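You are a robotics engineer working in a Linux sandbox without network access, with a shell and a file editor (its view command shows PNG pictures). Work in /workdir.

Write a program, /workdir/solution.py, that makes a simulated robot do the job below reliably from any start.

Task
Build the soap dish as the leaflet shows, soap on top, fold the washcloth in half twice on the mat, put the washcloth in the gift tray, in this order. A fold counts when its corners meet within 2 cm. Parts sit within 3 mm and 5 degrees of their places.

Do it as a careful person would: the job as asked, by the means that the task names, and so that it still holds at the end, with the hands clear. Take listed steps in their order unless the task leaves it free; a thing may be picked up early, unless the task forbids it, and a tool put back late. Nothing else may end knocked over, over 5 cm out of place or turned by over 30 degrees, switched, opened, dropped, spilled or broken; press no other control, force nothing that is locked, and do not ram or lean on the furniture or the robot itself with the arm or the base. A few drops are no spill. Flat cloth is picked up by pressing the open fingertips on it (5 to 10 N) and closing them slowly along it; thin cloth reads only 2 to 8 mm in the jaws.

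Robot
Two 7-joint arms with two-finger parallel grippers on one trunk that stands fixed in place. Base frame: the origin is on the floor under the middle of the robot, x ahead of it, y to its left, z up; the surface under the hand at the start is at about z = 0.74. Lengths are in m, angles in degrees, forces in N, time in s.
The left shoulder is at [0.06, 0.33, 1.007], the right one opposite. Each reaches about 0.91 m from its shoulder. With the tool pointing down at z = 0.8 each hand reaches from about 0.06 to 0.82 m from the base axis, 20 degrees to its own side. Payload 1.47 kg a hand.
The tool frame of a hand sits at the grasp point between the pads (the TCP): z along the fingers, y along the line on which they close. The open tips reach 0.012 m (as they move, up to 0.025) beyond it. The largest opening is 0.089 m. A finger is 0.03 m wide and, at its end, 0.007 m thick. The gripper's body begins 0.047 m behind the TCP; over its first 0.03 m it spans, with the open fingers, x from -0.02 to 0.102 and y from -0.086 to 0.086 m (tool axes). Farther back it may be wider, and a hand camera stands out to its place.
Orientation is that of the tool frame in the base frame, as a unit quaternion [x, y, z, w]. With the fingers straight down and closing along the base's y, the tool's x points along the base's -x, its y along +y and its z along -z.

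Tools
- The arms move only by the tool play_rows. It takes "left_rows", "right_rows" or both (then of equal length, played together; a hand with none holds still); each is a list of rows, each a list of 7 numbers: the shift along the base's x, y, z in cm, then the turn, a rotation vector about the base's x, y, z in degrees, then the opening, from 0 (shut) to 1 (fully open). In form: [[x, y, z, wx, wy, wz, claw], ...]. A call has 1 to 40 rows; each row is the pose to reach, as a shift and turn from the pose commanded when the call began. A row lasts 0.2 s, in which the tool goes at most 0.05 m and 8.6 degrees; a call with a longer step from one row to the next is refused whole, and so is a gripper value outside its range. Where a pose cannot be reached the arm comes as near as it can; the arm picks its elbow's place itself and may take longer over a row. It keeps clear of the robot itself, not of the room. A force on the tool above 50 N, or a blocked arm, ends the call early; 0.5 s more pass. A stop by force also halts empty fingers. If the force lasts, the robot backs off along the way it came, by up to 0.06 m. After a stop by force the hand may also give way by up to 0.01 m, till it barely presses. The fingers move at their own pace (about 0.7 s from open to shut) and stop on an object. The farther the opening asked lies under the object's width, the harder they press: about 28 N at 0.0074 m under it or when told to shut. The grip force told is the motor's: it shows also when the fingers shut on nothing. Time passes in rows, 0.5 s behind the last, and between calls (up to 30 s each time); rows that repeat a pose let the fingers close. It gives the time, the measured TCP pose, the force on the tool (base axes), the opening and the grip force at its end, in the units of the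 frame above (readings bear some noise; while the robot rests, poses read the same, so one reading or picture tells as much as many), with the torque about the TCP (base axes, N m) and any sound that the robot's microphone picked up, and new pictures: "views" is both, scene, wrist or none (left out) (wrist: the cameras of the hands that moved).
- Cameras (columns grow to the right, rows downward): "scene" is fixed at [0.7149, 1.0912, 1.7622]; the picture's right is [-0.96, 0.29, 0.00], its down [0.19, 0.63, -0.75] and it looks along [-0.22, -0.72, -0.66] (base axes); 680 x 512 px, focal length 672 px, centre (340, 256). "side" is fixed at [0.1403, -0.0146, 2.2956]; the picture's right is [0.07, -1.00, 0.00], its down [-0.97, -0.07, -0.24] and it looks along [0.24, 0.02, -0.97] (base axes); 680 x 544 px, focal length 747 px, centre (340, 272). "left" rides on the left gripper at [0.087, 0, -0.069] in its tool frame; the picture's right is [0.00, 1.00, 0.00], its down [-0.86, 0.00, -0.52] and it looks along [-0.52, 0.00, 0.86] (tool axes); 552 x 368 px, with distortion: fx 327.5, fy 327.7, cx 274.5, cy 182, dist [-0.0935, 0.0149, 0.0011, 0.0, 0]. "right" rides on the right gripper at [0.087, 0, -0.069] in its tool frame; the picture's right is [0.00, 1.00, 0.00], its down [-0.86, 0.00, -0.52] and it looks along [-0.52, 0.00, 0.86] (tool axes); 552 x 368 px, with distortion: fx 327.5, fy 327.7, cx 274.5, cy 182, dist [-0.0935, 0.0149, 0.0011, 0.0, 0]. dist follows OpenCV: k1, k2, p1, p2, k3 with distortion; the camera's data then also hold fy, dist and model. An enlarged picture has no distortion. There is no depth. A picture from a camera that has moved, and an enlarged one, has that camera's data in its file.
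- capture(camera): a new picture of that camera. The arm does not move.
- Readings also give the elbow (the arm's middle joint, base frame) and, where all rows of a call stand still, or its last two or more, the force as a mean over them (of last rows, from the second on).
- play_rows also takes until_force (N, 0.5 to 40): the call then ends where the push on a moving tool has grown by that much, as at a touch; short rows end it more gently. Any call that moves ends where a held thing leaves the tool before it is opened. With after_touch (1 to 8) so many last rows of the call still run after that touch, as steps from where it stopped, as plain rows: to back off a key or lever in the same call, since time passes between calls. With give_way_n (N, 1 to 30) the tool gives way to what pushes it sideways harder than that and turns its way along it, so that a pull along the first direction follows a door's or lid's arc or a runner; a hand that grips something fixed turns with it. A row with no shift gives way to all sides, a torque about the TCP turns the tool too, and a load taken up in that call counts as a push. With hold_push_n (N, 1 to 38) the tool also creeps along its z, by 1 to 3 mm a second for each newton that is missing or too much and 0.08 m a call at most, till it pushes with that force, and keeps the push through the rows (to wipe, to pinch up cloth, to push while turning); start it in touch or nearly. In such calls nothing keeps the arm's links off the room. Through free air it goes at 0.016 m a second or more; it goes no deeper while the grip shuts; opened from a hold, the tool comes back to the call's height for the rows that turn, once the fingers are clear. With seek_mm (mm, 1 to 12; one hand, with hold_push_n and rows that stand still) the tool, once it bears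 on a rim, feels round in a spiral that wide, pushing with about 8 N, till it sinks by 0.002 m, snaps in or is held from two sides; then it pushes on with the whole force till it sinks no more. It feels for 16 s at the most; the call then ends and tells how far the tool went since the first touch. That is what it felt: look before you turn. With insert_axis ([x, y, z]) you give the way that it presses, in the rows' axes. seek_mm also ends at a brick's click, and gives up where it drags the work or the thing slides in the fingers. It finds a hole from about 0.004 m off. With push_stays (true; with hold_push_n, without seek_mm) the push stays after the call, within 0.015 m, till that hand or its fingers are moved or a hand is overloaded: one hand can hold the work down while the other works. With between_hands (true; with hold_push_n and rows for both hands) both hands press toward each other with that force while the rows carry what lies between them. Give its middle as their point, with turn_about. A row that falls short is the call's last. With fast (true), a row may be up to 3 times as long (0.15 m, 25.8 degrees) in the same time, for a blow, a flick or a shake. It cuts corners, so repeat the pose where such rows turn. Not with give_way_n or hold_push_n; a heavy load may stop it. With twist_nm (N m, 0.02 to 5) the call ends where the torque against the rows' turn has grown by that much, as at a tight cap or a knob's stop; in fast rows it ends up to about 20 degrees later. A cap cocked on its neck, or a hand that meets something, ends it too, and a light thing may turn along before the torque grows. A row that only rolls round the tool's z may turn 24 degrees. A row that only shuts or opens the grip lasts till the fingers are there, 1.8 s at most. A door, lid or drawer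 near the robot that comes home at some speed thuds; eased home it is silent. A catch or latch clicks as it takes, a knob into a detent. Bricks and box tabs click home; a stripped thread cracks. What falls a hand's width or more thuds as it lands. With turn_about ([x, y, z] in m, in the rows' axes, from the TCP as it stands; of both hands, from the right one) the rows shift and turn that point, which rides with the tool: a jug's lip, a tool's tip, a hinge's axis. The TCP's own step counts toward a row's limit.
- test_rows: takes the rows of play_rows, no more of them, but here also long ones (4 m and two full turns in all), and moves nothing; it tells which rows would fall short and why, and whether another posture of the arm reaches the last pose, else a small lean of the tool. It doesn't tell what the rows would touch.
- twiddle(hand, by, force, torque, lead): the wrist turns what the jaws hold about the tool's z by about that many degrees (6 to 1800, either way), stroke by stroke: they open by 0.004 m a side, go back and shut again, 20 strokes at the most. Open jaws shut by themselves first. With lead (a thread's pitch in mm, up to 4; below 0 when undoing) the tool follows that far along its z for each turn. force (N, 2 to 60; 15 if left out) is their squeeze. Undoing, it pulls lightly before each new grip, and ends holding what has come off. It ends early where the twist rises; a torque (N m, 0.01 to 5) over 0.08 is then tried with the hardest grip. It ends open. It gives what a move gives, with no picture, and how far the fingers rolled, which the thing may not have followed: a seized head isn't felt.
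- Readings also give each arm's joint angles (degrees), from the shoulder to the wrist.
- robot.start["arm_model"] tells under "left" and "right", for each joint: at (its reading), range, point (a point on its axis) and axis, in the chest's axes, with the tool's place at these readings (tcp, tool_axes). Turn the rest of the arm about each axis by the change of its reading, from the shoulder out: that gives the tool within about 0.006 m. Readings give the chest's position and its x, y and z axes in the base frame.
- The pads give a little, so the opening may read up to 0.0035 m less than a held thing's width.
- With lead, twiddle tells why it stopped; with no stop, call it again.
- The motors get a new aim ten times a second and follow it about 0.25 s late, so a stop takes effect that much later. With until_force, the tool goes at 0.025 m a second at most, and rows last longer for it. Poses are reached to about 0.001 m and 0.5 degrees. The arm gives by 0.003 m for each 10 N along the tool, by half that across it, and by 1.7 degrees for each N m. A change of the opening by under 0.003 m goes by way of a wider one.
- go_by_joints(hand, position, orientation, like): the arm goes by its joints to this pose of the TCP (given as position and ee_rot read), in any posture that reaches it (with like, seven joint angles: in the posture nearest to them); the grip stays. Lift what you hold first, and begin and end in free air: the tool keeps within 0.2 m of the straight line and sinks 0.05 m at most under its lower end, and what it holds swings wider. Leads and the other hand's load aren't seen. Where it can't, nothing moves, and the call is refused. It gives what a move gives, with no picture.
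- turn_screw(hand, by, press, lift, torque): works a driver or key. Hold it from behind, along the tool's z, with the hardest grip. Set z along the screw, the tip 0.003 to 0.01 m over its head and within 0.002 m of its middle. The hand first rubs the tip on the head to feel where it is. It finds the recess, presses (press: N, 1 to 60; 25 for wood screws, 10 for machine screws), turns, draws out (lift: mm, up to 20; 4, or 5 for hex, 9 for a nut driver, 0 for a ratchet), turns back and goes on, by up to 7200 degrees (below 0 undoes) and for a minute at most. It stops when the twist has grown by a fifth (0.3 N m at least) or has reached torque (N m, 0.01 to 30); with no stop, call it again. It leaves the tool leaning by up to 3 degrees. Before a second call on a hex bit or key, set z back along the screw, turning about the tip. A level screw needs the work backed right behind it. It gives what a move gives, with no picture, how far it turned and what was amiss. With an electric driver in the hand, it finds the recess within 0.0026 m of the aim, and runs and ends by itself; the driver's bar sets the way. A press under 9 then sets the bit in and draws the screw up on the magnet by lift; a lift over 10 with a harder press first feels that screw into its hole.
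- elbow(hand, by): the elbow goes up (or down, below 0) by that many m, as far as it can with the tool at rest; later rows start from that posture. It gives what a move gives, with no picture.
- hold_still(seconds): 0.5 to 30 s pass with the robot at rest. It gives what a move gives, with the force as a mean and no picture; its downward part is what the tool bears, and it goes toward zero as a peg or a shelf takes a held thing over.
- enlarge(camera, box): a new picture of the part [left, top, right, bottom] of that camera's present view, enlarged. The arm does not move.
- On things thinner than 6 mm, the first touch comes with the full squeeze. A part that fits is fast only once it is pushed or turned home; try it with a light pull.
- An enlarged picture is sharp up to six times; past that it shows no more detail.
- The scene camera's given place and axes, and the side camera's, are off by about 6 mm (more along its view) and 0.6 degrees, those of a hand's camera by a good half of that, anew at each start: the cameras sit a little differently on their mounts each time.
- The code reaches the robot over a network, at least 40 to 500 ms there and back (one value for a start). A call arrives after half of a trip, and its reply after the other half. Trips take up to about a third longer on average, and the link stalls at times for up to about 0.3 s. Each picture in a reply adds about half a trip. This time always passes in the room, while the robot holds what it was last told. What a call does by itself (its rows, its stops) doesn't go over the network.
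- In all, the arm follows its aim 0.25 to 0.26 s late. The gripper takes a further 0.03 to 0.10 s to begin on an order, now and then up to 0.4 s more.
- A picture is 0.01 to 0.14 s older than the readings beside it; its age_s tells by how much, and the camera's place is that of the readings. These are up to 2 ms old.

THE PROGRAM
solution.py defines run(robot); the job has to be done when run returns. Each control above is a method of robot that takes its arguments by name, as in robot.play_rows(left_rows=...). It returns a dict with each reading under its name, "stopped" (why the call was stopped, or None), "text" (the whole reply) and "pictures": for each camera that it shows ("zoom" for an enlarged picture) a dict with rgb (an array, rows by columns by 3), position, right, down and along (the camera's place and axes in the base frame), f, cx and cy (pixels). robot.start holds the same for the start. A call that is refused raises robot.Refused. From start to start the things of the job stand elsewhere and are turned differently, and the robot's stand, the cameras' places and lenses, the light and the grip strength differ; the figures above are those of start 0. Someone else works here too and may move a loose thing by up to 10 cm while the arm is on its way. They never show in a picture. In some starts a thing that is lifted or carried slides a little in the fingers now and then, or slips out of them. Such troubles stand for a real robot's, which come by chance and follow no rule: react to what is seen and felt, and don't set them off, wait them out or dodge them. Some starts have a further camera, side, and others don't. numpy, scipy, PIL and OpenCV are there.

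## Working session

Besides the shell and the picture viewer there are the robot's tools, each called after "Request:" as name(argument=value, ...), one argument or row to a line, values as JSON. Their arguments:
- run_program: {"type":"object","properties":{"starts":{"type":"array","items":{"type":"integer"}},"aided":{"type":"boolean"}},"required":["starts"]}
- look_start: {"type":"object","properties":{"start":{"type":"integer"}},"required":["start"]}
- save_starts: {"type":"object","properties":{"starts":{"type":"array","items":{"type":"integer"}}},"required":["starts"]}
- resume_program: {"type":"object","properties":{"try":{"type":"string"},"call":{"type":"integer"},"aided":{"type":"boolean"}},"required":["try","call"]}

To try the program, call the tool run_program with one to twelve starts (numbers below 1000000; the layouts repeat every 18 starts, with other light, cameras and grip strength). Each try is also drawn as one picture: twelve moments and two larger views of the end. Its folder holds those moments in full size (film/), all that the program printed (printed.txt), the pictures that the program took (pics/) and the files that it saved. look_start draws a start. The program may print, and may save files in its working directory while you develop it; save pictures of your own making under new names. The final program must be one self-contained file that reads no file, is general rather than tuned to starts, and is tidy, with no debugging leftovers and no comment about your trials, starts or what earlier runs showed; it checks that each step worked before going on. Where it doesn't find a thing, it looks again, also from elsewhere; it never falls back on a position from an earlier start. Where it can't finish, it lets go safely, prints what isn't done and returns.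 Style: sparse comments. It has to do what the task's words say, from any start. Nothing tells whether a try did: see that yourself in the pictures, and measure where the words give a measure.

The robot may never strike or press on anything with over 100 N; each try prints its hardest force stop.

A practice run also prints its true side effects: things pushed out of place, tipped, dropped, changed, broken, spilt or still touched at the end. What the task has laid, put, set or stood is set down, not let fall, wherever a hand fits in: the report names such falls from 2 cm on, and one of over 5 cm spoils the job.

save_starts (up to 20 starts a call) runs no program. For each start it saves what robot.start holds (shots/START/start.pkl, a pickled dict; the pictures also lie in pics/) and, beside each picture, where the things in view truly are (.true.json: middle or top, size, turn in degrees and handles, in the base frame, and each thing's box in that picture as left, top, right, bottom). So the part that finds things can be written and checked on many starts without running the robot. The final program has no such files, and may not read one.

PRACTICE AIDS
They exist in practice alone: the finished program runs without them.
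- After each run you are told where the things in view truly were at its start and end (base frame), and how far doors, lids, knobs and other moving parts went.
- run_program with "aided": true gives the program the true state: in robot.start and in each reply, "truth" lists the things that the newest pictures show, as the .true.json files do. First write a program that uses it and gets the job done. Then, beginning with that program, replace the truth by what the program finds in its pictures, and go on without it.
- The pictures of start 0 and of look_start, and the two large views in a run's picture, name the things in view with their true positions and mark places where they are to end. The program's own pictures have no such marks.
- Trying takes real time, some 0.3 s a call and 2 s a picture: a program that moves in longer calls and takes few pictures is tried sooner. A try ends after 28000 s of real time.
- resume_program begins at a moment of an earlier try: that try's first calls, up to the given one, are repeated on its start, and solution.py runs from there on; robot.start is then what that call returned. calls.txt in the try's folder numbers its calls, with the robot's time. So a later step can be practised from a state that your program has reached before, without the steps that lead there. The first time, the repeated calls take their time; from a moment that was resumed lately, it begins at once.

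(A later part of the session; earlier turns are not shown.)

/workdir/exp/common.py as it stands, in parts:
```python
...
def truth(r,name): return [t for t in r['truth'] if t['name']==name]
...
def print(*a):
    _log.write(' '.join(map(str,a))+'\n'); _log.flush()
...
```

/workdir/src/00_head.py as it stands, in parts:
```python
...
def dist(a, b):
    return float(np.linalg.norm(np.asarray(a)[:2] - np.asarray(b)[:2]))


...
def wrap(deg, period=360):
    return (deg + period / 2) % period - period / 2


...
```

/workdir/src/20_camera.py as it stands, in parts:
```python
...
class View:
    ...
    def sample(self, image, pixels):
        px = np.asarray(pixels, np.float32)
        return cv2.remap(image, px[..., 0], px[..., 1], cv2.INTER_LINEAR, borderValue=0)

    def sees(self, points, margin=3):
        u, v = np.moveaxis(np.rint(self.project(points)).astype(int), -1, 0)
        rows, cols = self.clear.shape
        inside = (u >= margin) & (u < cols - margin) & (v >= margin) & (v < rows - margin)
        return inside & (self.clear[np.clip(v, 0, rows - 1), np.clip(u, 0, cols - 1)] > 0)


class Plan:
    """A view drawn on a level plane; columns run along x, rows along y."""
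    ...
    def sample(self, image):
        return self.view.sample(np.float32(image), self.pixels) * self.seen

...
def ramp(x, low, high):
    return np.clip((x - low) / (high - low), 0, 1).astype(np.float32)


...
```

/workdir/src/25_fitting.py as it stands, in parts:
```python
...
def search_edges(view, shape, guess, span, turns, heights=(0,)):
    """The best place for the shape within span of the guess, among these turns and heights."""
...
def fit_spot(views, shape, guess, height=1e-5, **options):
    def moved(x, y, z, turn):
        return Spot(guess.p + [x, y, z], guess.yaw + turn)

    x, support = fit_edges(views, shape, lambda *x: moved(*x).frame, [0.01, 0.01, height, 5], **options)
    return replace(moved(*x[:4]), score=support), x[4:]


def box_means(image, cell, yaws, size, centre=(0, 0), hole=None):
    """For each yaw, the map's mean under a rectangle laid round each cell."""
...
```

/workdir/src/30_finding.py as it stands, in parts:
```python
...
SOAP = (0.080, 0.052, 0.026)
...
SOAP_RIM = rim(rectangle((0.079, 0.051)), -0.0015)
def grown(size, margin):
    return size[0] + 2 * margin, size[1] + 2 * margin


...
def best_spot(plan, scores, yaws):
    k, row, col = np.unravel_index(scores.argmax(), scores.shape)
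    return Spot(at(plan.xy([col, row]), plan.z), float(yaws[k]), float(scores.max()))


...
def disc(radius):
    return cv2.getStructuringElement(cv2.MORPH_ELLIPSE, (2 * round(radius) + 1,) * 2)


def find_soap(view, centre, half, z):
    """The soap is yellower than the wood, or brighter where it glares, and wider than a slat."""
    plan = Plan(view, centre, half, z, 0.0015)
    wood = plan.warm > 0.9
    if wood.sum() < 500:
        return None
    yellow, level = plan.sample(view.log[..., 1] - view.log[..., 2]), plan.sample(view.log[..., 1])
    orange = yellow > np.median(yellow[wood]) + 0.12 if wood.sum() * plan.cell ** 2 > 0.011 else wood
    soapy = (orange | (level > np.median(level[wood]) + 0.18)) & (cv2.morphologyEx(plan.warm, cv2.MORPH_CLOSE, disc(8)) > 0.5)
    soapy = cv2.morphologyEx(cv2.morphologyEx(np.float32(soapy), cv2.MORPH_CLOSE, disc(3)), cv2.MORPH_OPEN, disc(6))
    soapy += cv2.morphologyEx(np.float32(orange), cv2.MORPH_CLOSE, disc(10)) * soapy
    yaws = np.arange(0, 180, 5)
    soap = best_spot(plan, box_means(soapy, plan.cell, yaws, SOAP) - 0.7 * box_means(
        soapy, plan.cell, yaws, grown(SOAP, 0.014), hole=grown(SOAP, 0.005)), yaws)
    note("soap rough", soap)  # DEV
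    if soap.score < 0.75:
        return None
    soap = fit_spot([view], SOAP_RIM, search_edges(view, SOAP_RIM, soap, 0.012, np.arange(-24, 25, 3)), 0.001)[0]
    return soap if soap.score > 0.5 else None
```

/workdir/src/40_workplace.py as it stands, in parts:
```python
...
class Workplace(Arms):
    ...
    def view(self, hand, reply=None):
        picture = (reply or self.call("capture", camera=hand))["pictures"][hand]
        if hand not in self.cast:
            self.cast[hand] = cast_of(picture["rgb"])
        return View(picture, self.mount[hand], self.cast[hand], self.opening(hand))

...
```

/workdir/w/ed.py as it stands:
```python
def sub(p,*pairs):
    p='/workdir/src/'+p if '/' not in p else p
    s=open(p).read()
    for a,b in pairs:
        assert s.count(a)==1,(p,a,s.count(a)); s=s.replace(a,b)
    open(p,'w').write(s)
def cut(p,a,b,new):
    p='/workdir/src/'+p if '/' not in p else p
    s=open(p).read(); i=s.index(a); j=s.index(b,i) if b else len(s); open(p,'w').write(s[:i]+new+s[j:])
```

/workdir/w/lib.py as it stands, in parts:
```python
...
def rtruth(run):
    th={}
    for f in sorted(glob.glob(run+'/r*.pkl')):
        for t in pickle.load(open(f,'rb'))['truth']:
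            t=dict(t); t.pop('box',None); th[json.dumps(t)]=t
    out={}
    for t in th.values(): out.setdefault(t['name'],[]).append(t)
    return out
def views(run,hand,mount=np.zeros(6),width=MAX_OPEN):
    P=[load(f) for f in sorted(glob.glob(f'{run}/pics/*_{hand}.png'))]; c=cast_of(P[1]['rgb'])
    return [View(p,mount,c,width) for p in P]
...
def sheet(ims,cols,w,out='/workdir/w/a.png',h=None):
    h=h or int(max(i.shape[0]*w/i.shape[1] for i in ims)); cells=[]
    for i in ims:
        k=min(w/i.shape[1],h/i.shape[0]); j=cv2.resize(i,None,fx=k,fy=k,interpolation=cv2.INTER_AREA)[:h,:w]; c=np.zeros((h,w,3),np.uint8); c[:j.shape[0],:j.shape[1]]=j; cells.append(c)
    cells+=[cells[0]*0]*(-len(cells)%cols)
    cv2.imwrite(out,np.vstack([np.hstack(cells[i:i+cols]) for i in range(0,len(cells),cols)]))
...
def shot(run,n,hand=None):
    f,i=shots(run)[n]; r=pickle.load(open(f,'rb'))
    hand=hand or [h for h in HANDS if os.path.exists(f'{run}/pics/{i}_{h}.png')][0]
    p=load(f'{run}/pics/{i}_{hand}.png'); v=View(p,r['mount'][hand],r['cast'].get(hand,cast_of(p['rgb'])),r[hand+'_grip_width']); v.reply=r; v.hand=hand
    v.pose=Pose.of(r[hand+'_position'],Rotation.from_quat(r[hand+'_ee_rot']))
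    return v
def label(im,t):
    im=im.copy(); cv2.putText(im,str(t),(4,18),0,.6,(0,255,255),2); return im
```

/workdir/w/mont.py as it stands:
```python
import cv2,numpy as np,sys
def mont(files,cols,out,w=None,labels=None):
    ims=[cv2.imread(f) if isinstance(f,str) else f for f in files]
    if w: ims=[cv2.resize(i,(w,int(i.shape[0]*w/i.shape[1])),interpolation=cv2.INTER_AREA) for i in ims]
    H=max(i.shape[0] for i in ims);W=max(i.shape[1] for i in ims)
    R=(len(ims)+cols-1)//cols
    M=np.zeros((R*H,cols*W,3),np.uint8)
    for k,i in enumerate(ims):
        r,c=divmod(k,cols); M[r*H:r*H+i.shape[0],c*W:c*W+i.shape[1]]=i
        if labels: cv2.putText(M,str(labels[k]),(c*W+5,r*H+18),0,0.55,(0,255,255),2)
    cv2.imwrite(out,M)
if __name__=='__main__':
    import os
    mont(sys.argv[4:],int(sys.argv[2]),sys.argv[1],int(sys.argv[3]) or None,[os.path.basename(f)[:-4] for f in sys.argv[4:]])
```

View /workdir/w/a.png

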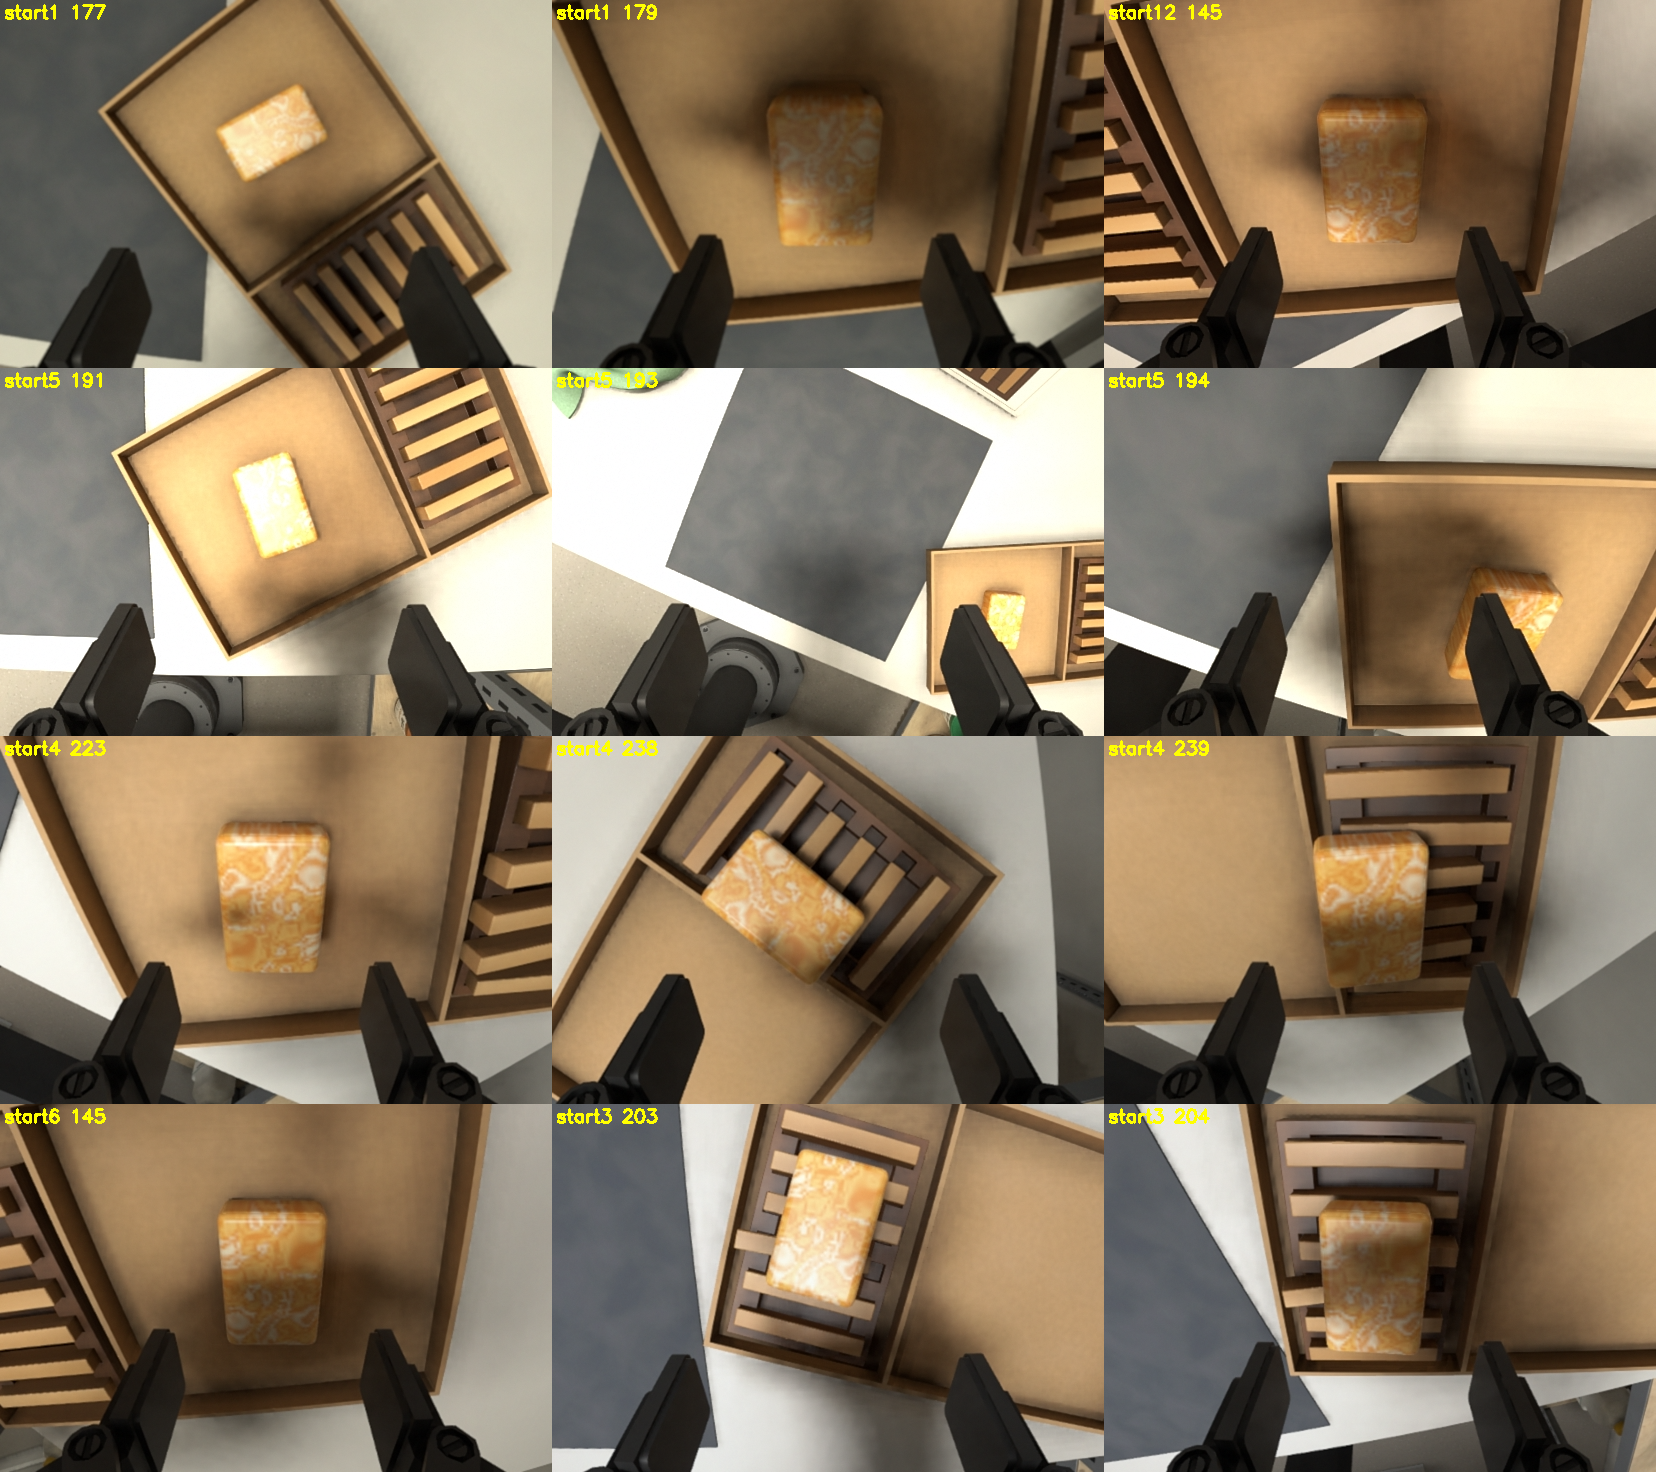

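```bash
cd /workdir && cat > w/e.py <<'EOF'
exec(open('w/ed.py').read())
cut('30_finding.py','def find_soap',None,'''def find_soap(view, centre, half, z):
    """The soap is marbled: its colour changes in all directions, that of wood only across edges."""
    plan = Plan(view, centre, half, z, 0.001)
    yellow = cv2.GaussianBlur(view.sample(view.log[..., 1] - view.log[..., 2], plan.pixels), (0, 0), 0.8)
    dy, dx = np.gradient(yellow)
    xx, xy, yy = (cv2.GaussianBlur(g * ndimage.binary_erosion(plan.seen, iterations=3), (0, 0), 3.5) for g in (dx * dx, dx * dy, dy * dy))
    marbling = np.sqrt(np.maximum(xx + yy - np.hypot(xx - yy, 2 * xy), 0) / 2)
    soapy = ramp(marbling, 0.006, 0.016) * (cv2.morphologyEx(plan.warm, cv2.MORPH_CLOSE, disc(28)) > 0.5) * (1 - plan.dark)
    soapy, yaws = cv2.resize(soapy, None, fx=0.5, fy=0.5, interpolation=cv2.INTER_AREA), np.arange(0, 180, 6)
    plan.cell *= 2
    soap = best_spot(plan, box_means(soapy, plan.cell, yaws, grown(SOAP, -0.002)) - 0.5 * box_means(
        soapy, plan.cell, yaws, grown(SOAP, 0.016), hole=grown(SOAP, 0.005)), yaws)
    note("soap rough", soap)  # DEV
    DBG.append((soapy, marbling))  # DEV
    if soap.score < 0.4:
        return None
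    soap = fit_spot([view], SOAP_RIM, search_edges(view, SOAP_RIM, soap, 0.012, np.arange(-24, 25, 3)), 0.001)[0]
    return soap if soap.score > 0.5 else None
''')
EOF
python3 w/e.py; cat > w/t11.py <<'EOF'
exec(open('/workdir/w/lib.py').read())
import re
DBG=[]; R=[0]
def note(t,s): R[0]=s
ims=[]
def test(name,v,c,truth,z,show=False):
    so=find_soap(v,c,0.11,z)
    print(name,f'h{v.origin[2]-z:.2f} r{R[0].score:.2f}', 'NONE' if so is None else f"{np.round((so.p-truth['centre'])*1000,1)[:2]} {wrap(so.yaw-truth['yaw'],180):.1f} s{so.score:.2f}",end=' | ')
    if show: ims.append(label(cv2.cvtColor(np.uint8(np.clip(DBG[-1][1]/0.03*255,0,255)),cv2.COLOR_GRAY2BGR),name))
for run in sorted(glob.glob('runs/026_*')):
    T=rtruth(run); t=T['orange soap'][0]; c=np.array(t['centre'])
    for k,v in enumerate(views(run,'right')[1:]):
        if v.sees(c[None],40)[0] and dist(v.origin,c)<.1 and .2<v.origin[2]-c[2]<.5: test(run[14:]+'.'+str(k),v,c+[.01,.01,0],t,c[2]+.013)
print()
for run in sorted(glob.glob('runs/028_*')):
    k=0
    for l in open(run+'/log.txt'):
        m=re.match(r'#(\d+) t\d+ soap rough',l)
        if not m: continue
        v=shot(run,int(m[1]),'right'); t=[t for t in v.reply['truth'] if t['name']=='orange soap']
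        if not t or dist(v.origin,t[0]['centre'])>.12: continue
        c=np.array(t[0]['centre']); test(run[14:]+'.'+m[1],v,c+[.01,.01,0],t[0],c[2]+.013,k<4); k+=1
        if k>5: break
    print()
sheet(ims,7,220)
EOF
python3 w/t11.py
```

```text
1.177 h0.27 r0.48 [-1.3 -1.2] 0.3 s0.71 | 1.179 h0.14 r0.65 NONE | 1.187 h0.27 r0.48 [-1.2 -1. ] 0.3 s0.67 | 1.188 h0.13 r0.63 [ 2.7 -6.4] 0.1 s0.51 | 1.196 h0.27 r0.49 [-1.4 -1.1] 0.6 s0.66 | 1.197 h0.14 r0.64 NONE | 
12.144 h0.27 r0.50 [0.4 0.6] 0.5 s0.73 | 12.145 h0.14 r0.84 [0.1 0.1] -0.4 s0.65 | 12.153 h0.27 r0.57 [0.3 0.8] 0.5 s0.68 | 12.154 h0.42 r0.45 [0.6 0.6] -0.2 s0.72 | 12.155 h0.14 r0.83 [0.1 0.2] -0.4 s0.68 | 12.163 h0.27 r0.50 [0.3 0.4] 0.4 s0.74 | 

3.185 h0.27 r0.62 [-1.6 -0.4] 0.5 s0.83 | 3.186 h0.14 r0.86 [-0.1 -1. ] 0.4 s0.75 | 3.203 h0.18 r0.69 [15.1  5.8] -88.5 s0.65 | 3.204 h0.14 r0.75 [-21.4   9. ] -89.3 s0.58 | 3.205 h0.14 r0.84 [-1.7 -2.3] 4.2 s0.55 | 3.206 h0.14 r0.76 [-20.9   9.4] -89.1 s0.58 | 
4.222 h0.27 r0.57 [ 0.  -0.3] 0.9 s0.83 | 4.223 h0.14 r0.91 [ 0.9 -0.5] 0.8 s0.70 | 4.238 h0.18 r0.80 [ 0.7 -0.8] 1.5 s0.64 | 4.239 h0.14 r0.85 [8.3 6. ] 1.0 s0.75 | 4.365 h0.18 r0.82 [ 0.9 -1. ] 0.2 s0.67 | 4.366 h0.14 r0.86 [8.  5.7] 0.4 s0.70 | 
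5.191 h0.27 r0.71 [-0.4 -0.2] 0.2 s0.79 | 5.192 h0.42 r0.31 NONE | 5.202 h0.28 r0.73 [-0.6  0. ] 0.1 s0.76 | 5.203 h0.42 r0.35 NONE | 5.214 h0.27 r0.81 [-0.4 -0.1] 0.3 s0.84 | 5.215 h0.42 r0.31 NONE | 
6.144 h0.27 r0.56 [-0.1  0.5] 1.0 s0.80 | 6.145 h0.14 r0.91 [0.3 0.6] 0.6 s0.86 | 6.159 h0.19 r0.73 [  5.4 -25.3] 89.4 s0.51 | 6.160 h0.14 r0.81 [1.1 1.4] 0.0 s0.86 | 6.176 h0.19 r0.70 [  2.1 -28.8] 89.3 s0.62 | 6.177 h0.14 r0.82 [1.2 1.3] -0.3 s0.91 | 
7.134 h0.27 r0.52 [-0.3  0.1] 0.2 s0.74 | 7.135 h0.14 r0.88 [-0.3  1.1] 0.3 s0.80 | 7.151 h0.18 r0.63 NONE | 
```

View /workdir/w/a.png

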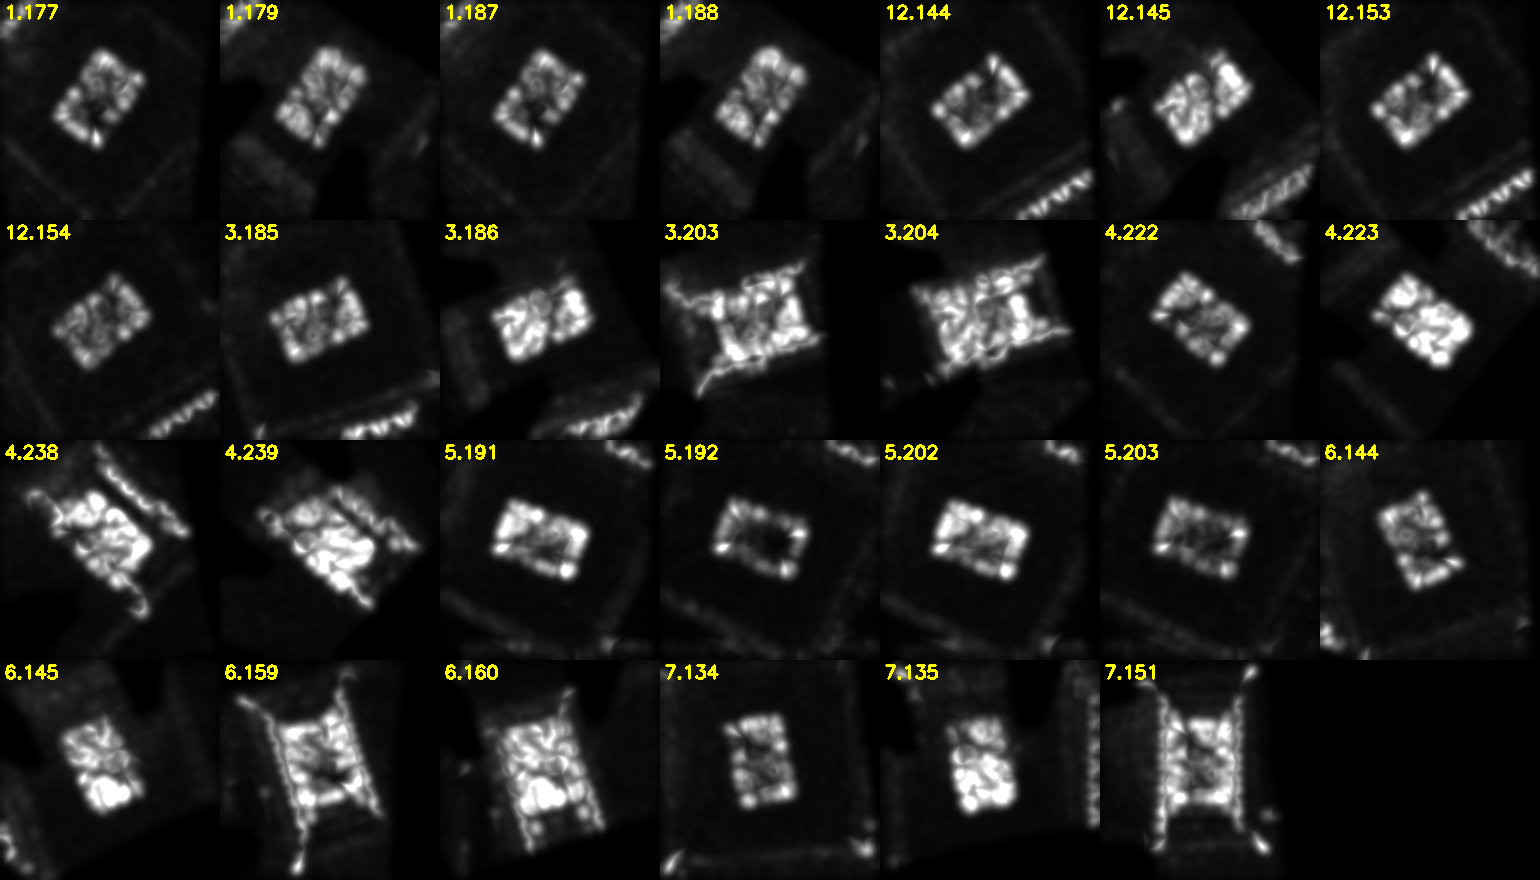

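```bash
cd /workdir && cat > w/e.py <<'EOF'
exec(open('w/ed.py').read())
cut('30_finding.py','def find_soap',None,'''def find_soap(view, centre, half, z):
    """The soap is marbled: its tint changes in all directions, with no steps in brightness such as slats make."""
    plan = Plan(view, centre, half, z, 0.001)
    yellow, level = (cv2.GaussianBlur(view.sample(image, plan.pixels), (0, 0), 0.8)
                     for image in (view.log[..., 1] - view.log[..., 2], view.log[..., 0]))
    dy, dx = np.gradient(yellow)
    smooth = ramp(cv2.morphologyEx(level, cv2.MORPH_GRADIENT, disc(2)), 0.22, 0.12) * ndimage.binary_erosion(plan.seen, iterations=3)
    xx, xy, yy = (cv2.GaussianBlur(g * smooth, (0, 0), 3.5) for g in (dx * dx, dx * dy, dy * dy))
    marbling = np.sqrt(np.maximum(xx + yy - np.hypot(xx - yy, 2 * xy), 0) / 2)
    soapy = ramp(marbling, 0.004, 0.011) * (cv2.morphologyEx(plan.warm, cv2.MORPH_CLOSE, disc(28)) > 0.5) * (1 - plan.dark)
    soapy, yaws = cv2.resize(soapy * smooth + smooth - 1, None, fx=0.5, fy=0.5, interpolation=cv2.INTER_AREA), np.arange(0, 180, 6)
    plan.cell *= 2
    soap = best_spot(plan, box_means(soapy, plan.cell, yaws, grown(SOAP, -0.004)) - 0.5 * box_means(
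        np.maximum(soapy, 0), plan.cell, yaws, grown(SOAP, 0.014), hole=grown(SOAP, 0.003)), yaws)
    note("soap rough", soap)  # DEV
    DBG.append((soapy, soapy*.015+.015))  # DEV
    if soap.score < 0.35:
        return None
    soap = fit_spot([view], SOAP_RIM, search_edges(view, SOAP_RIM, soap, 0.008, np.arange(-15, 16, 2.5)), 0.001)[0]
    return soap if soap.score > 0.5 else None
''')
EOF
python3 w/e.py; python3 w/t11.py
```

```text
1.177 h0.27 r0.52 [-1.3 -1.2] 0.2 s0.70 | 1.179 h0.14 r0.81 NONE | 1.187 h0.27 r0.55 [-1.3 -1. ] 0.2 s0.66 | 1.188 h0.13 r0.79 [ 2.7 -6.4] 0.1 s0.51 | 1.196 h0.27 r0.55 [-1.4 -1.1] 0.3 s0.69 | 1.197 h0.14 r0.81 NONE | 
12.144 h0.27 r0.53 [0.5 0.6] 0.1 s0.73 | 12.145 h0.14 r0.88 [0.1 0.1] -0.5 s0.66 | 12.153 h0.27 r0.67 [0.2 0.8] 0.4 s0.72 | 12.154 h0.42 r0.55 [0.7 0.5] -0.2 s0.72 | 12.155 h0.14 r0.87 [0.1 0.2] -0.4 s0.68 | 12.163 h0.27 r0.55 [0.3 0.4] 0.3 s0.72 | 

3.185 h0.27 r0.72 [-1.6 -0.4] 0.6 s0.86 | 3.186 h0.14 r0.63 [-0.1 -1. ] 0.4 s0.75 | 3.203 h0.18 r0.83 [ 1.4 -1.9] 0.3 s0.81 | 3.204 h0.14 r0.71 [-8.5  1. ] 1.0 s0.65 | 3.205 h0.14 r0.63 [-1.7 -2. ] 4.1 s0.56 | 3.206 h0.14 r0.75 [-0.1 -1.7] 0.8 s0.64 | 
4.222 h0.27 r0.68 [-0.  -0.4] 0.9 s0.85 | 4.223 h0.14 r0.91 [ 1.  -0.5] 0.8 s0.72 | 4.238 h0.18 r0.78 [ 0.7 -0.8] 1.5 s0.63 | 4.239 h0.14 r0.79 [8.3 6. ] 1.0 s0.75 | 4.365 h0.18 r0.84 [ 0.9 -1. ] 0.2 s0.70 | 4.366 h0.14 r0.81 [1.9 0.2] 0.4 s0.72 | 
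5.191 h0.27 r0.82 [-0.4 -0.2] 0.2 s0.76 | 5.192 h0.42 r0.38 NONE | 5.202 h0.28 r0.85 [-0.6  0. ] 0.2 s0.76 | 5.203 h0.42 r0.49 [-0.4 -1. ] 0.6 s0.70 | 5.214 h0.27 r0.93 [-0.4 -0.1] 0.3 s0.85 | 5.215 h0.42 r0.39 NONE | 
6.144 h0.27 r0.59 [-0.1  0.5] 0.9 s0.81 | 6.145 h0.14 r0.86 [0.3 0.6] 0.6 s0.86 | 6.159 h0.19 r0.71 [0.9 0.9] -0.1 s0.62 | 6.160 h0.14 r0.80 [1.1 1.4] 0.0 s0.86 | 6.176 h0.19 r0.70 [ 0.8 -0.2] -0.2 s0.82 | 6.177 h0.14 r0.79 [1.2 1.3] -0.2 s0.91 | 
7.134 h0.27 r0.60 [-0.3  0.1] 0.3 s0.77 | 7.135 h0.14 r0.79 [-0.3  1.1] 0.3 s0.79 | 7.151 h0.18 r0.71 [0.1 1. ] 0.1 s0.78 | 
```

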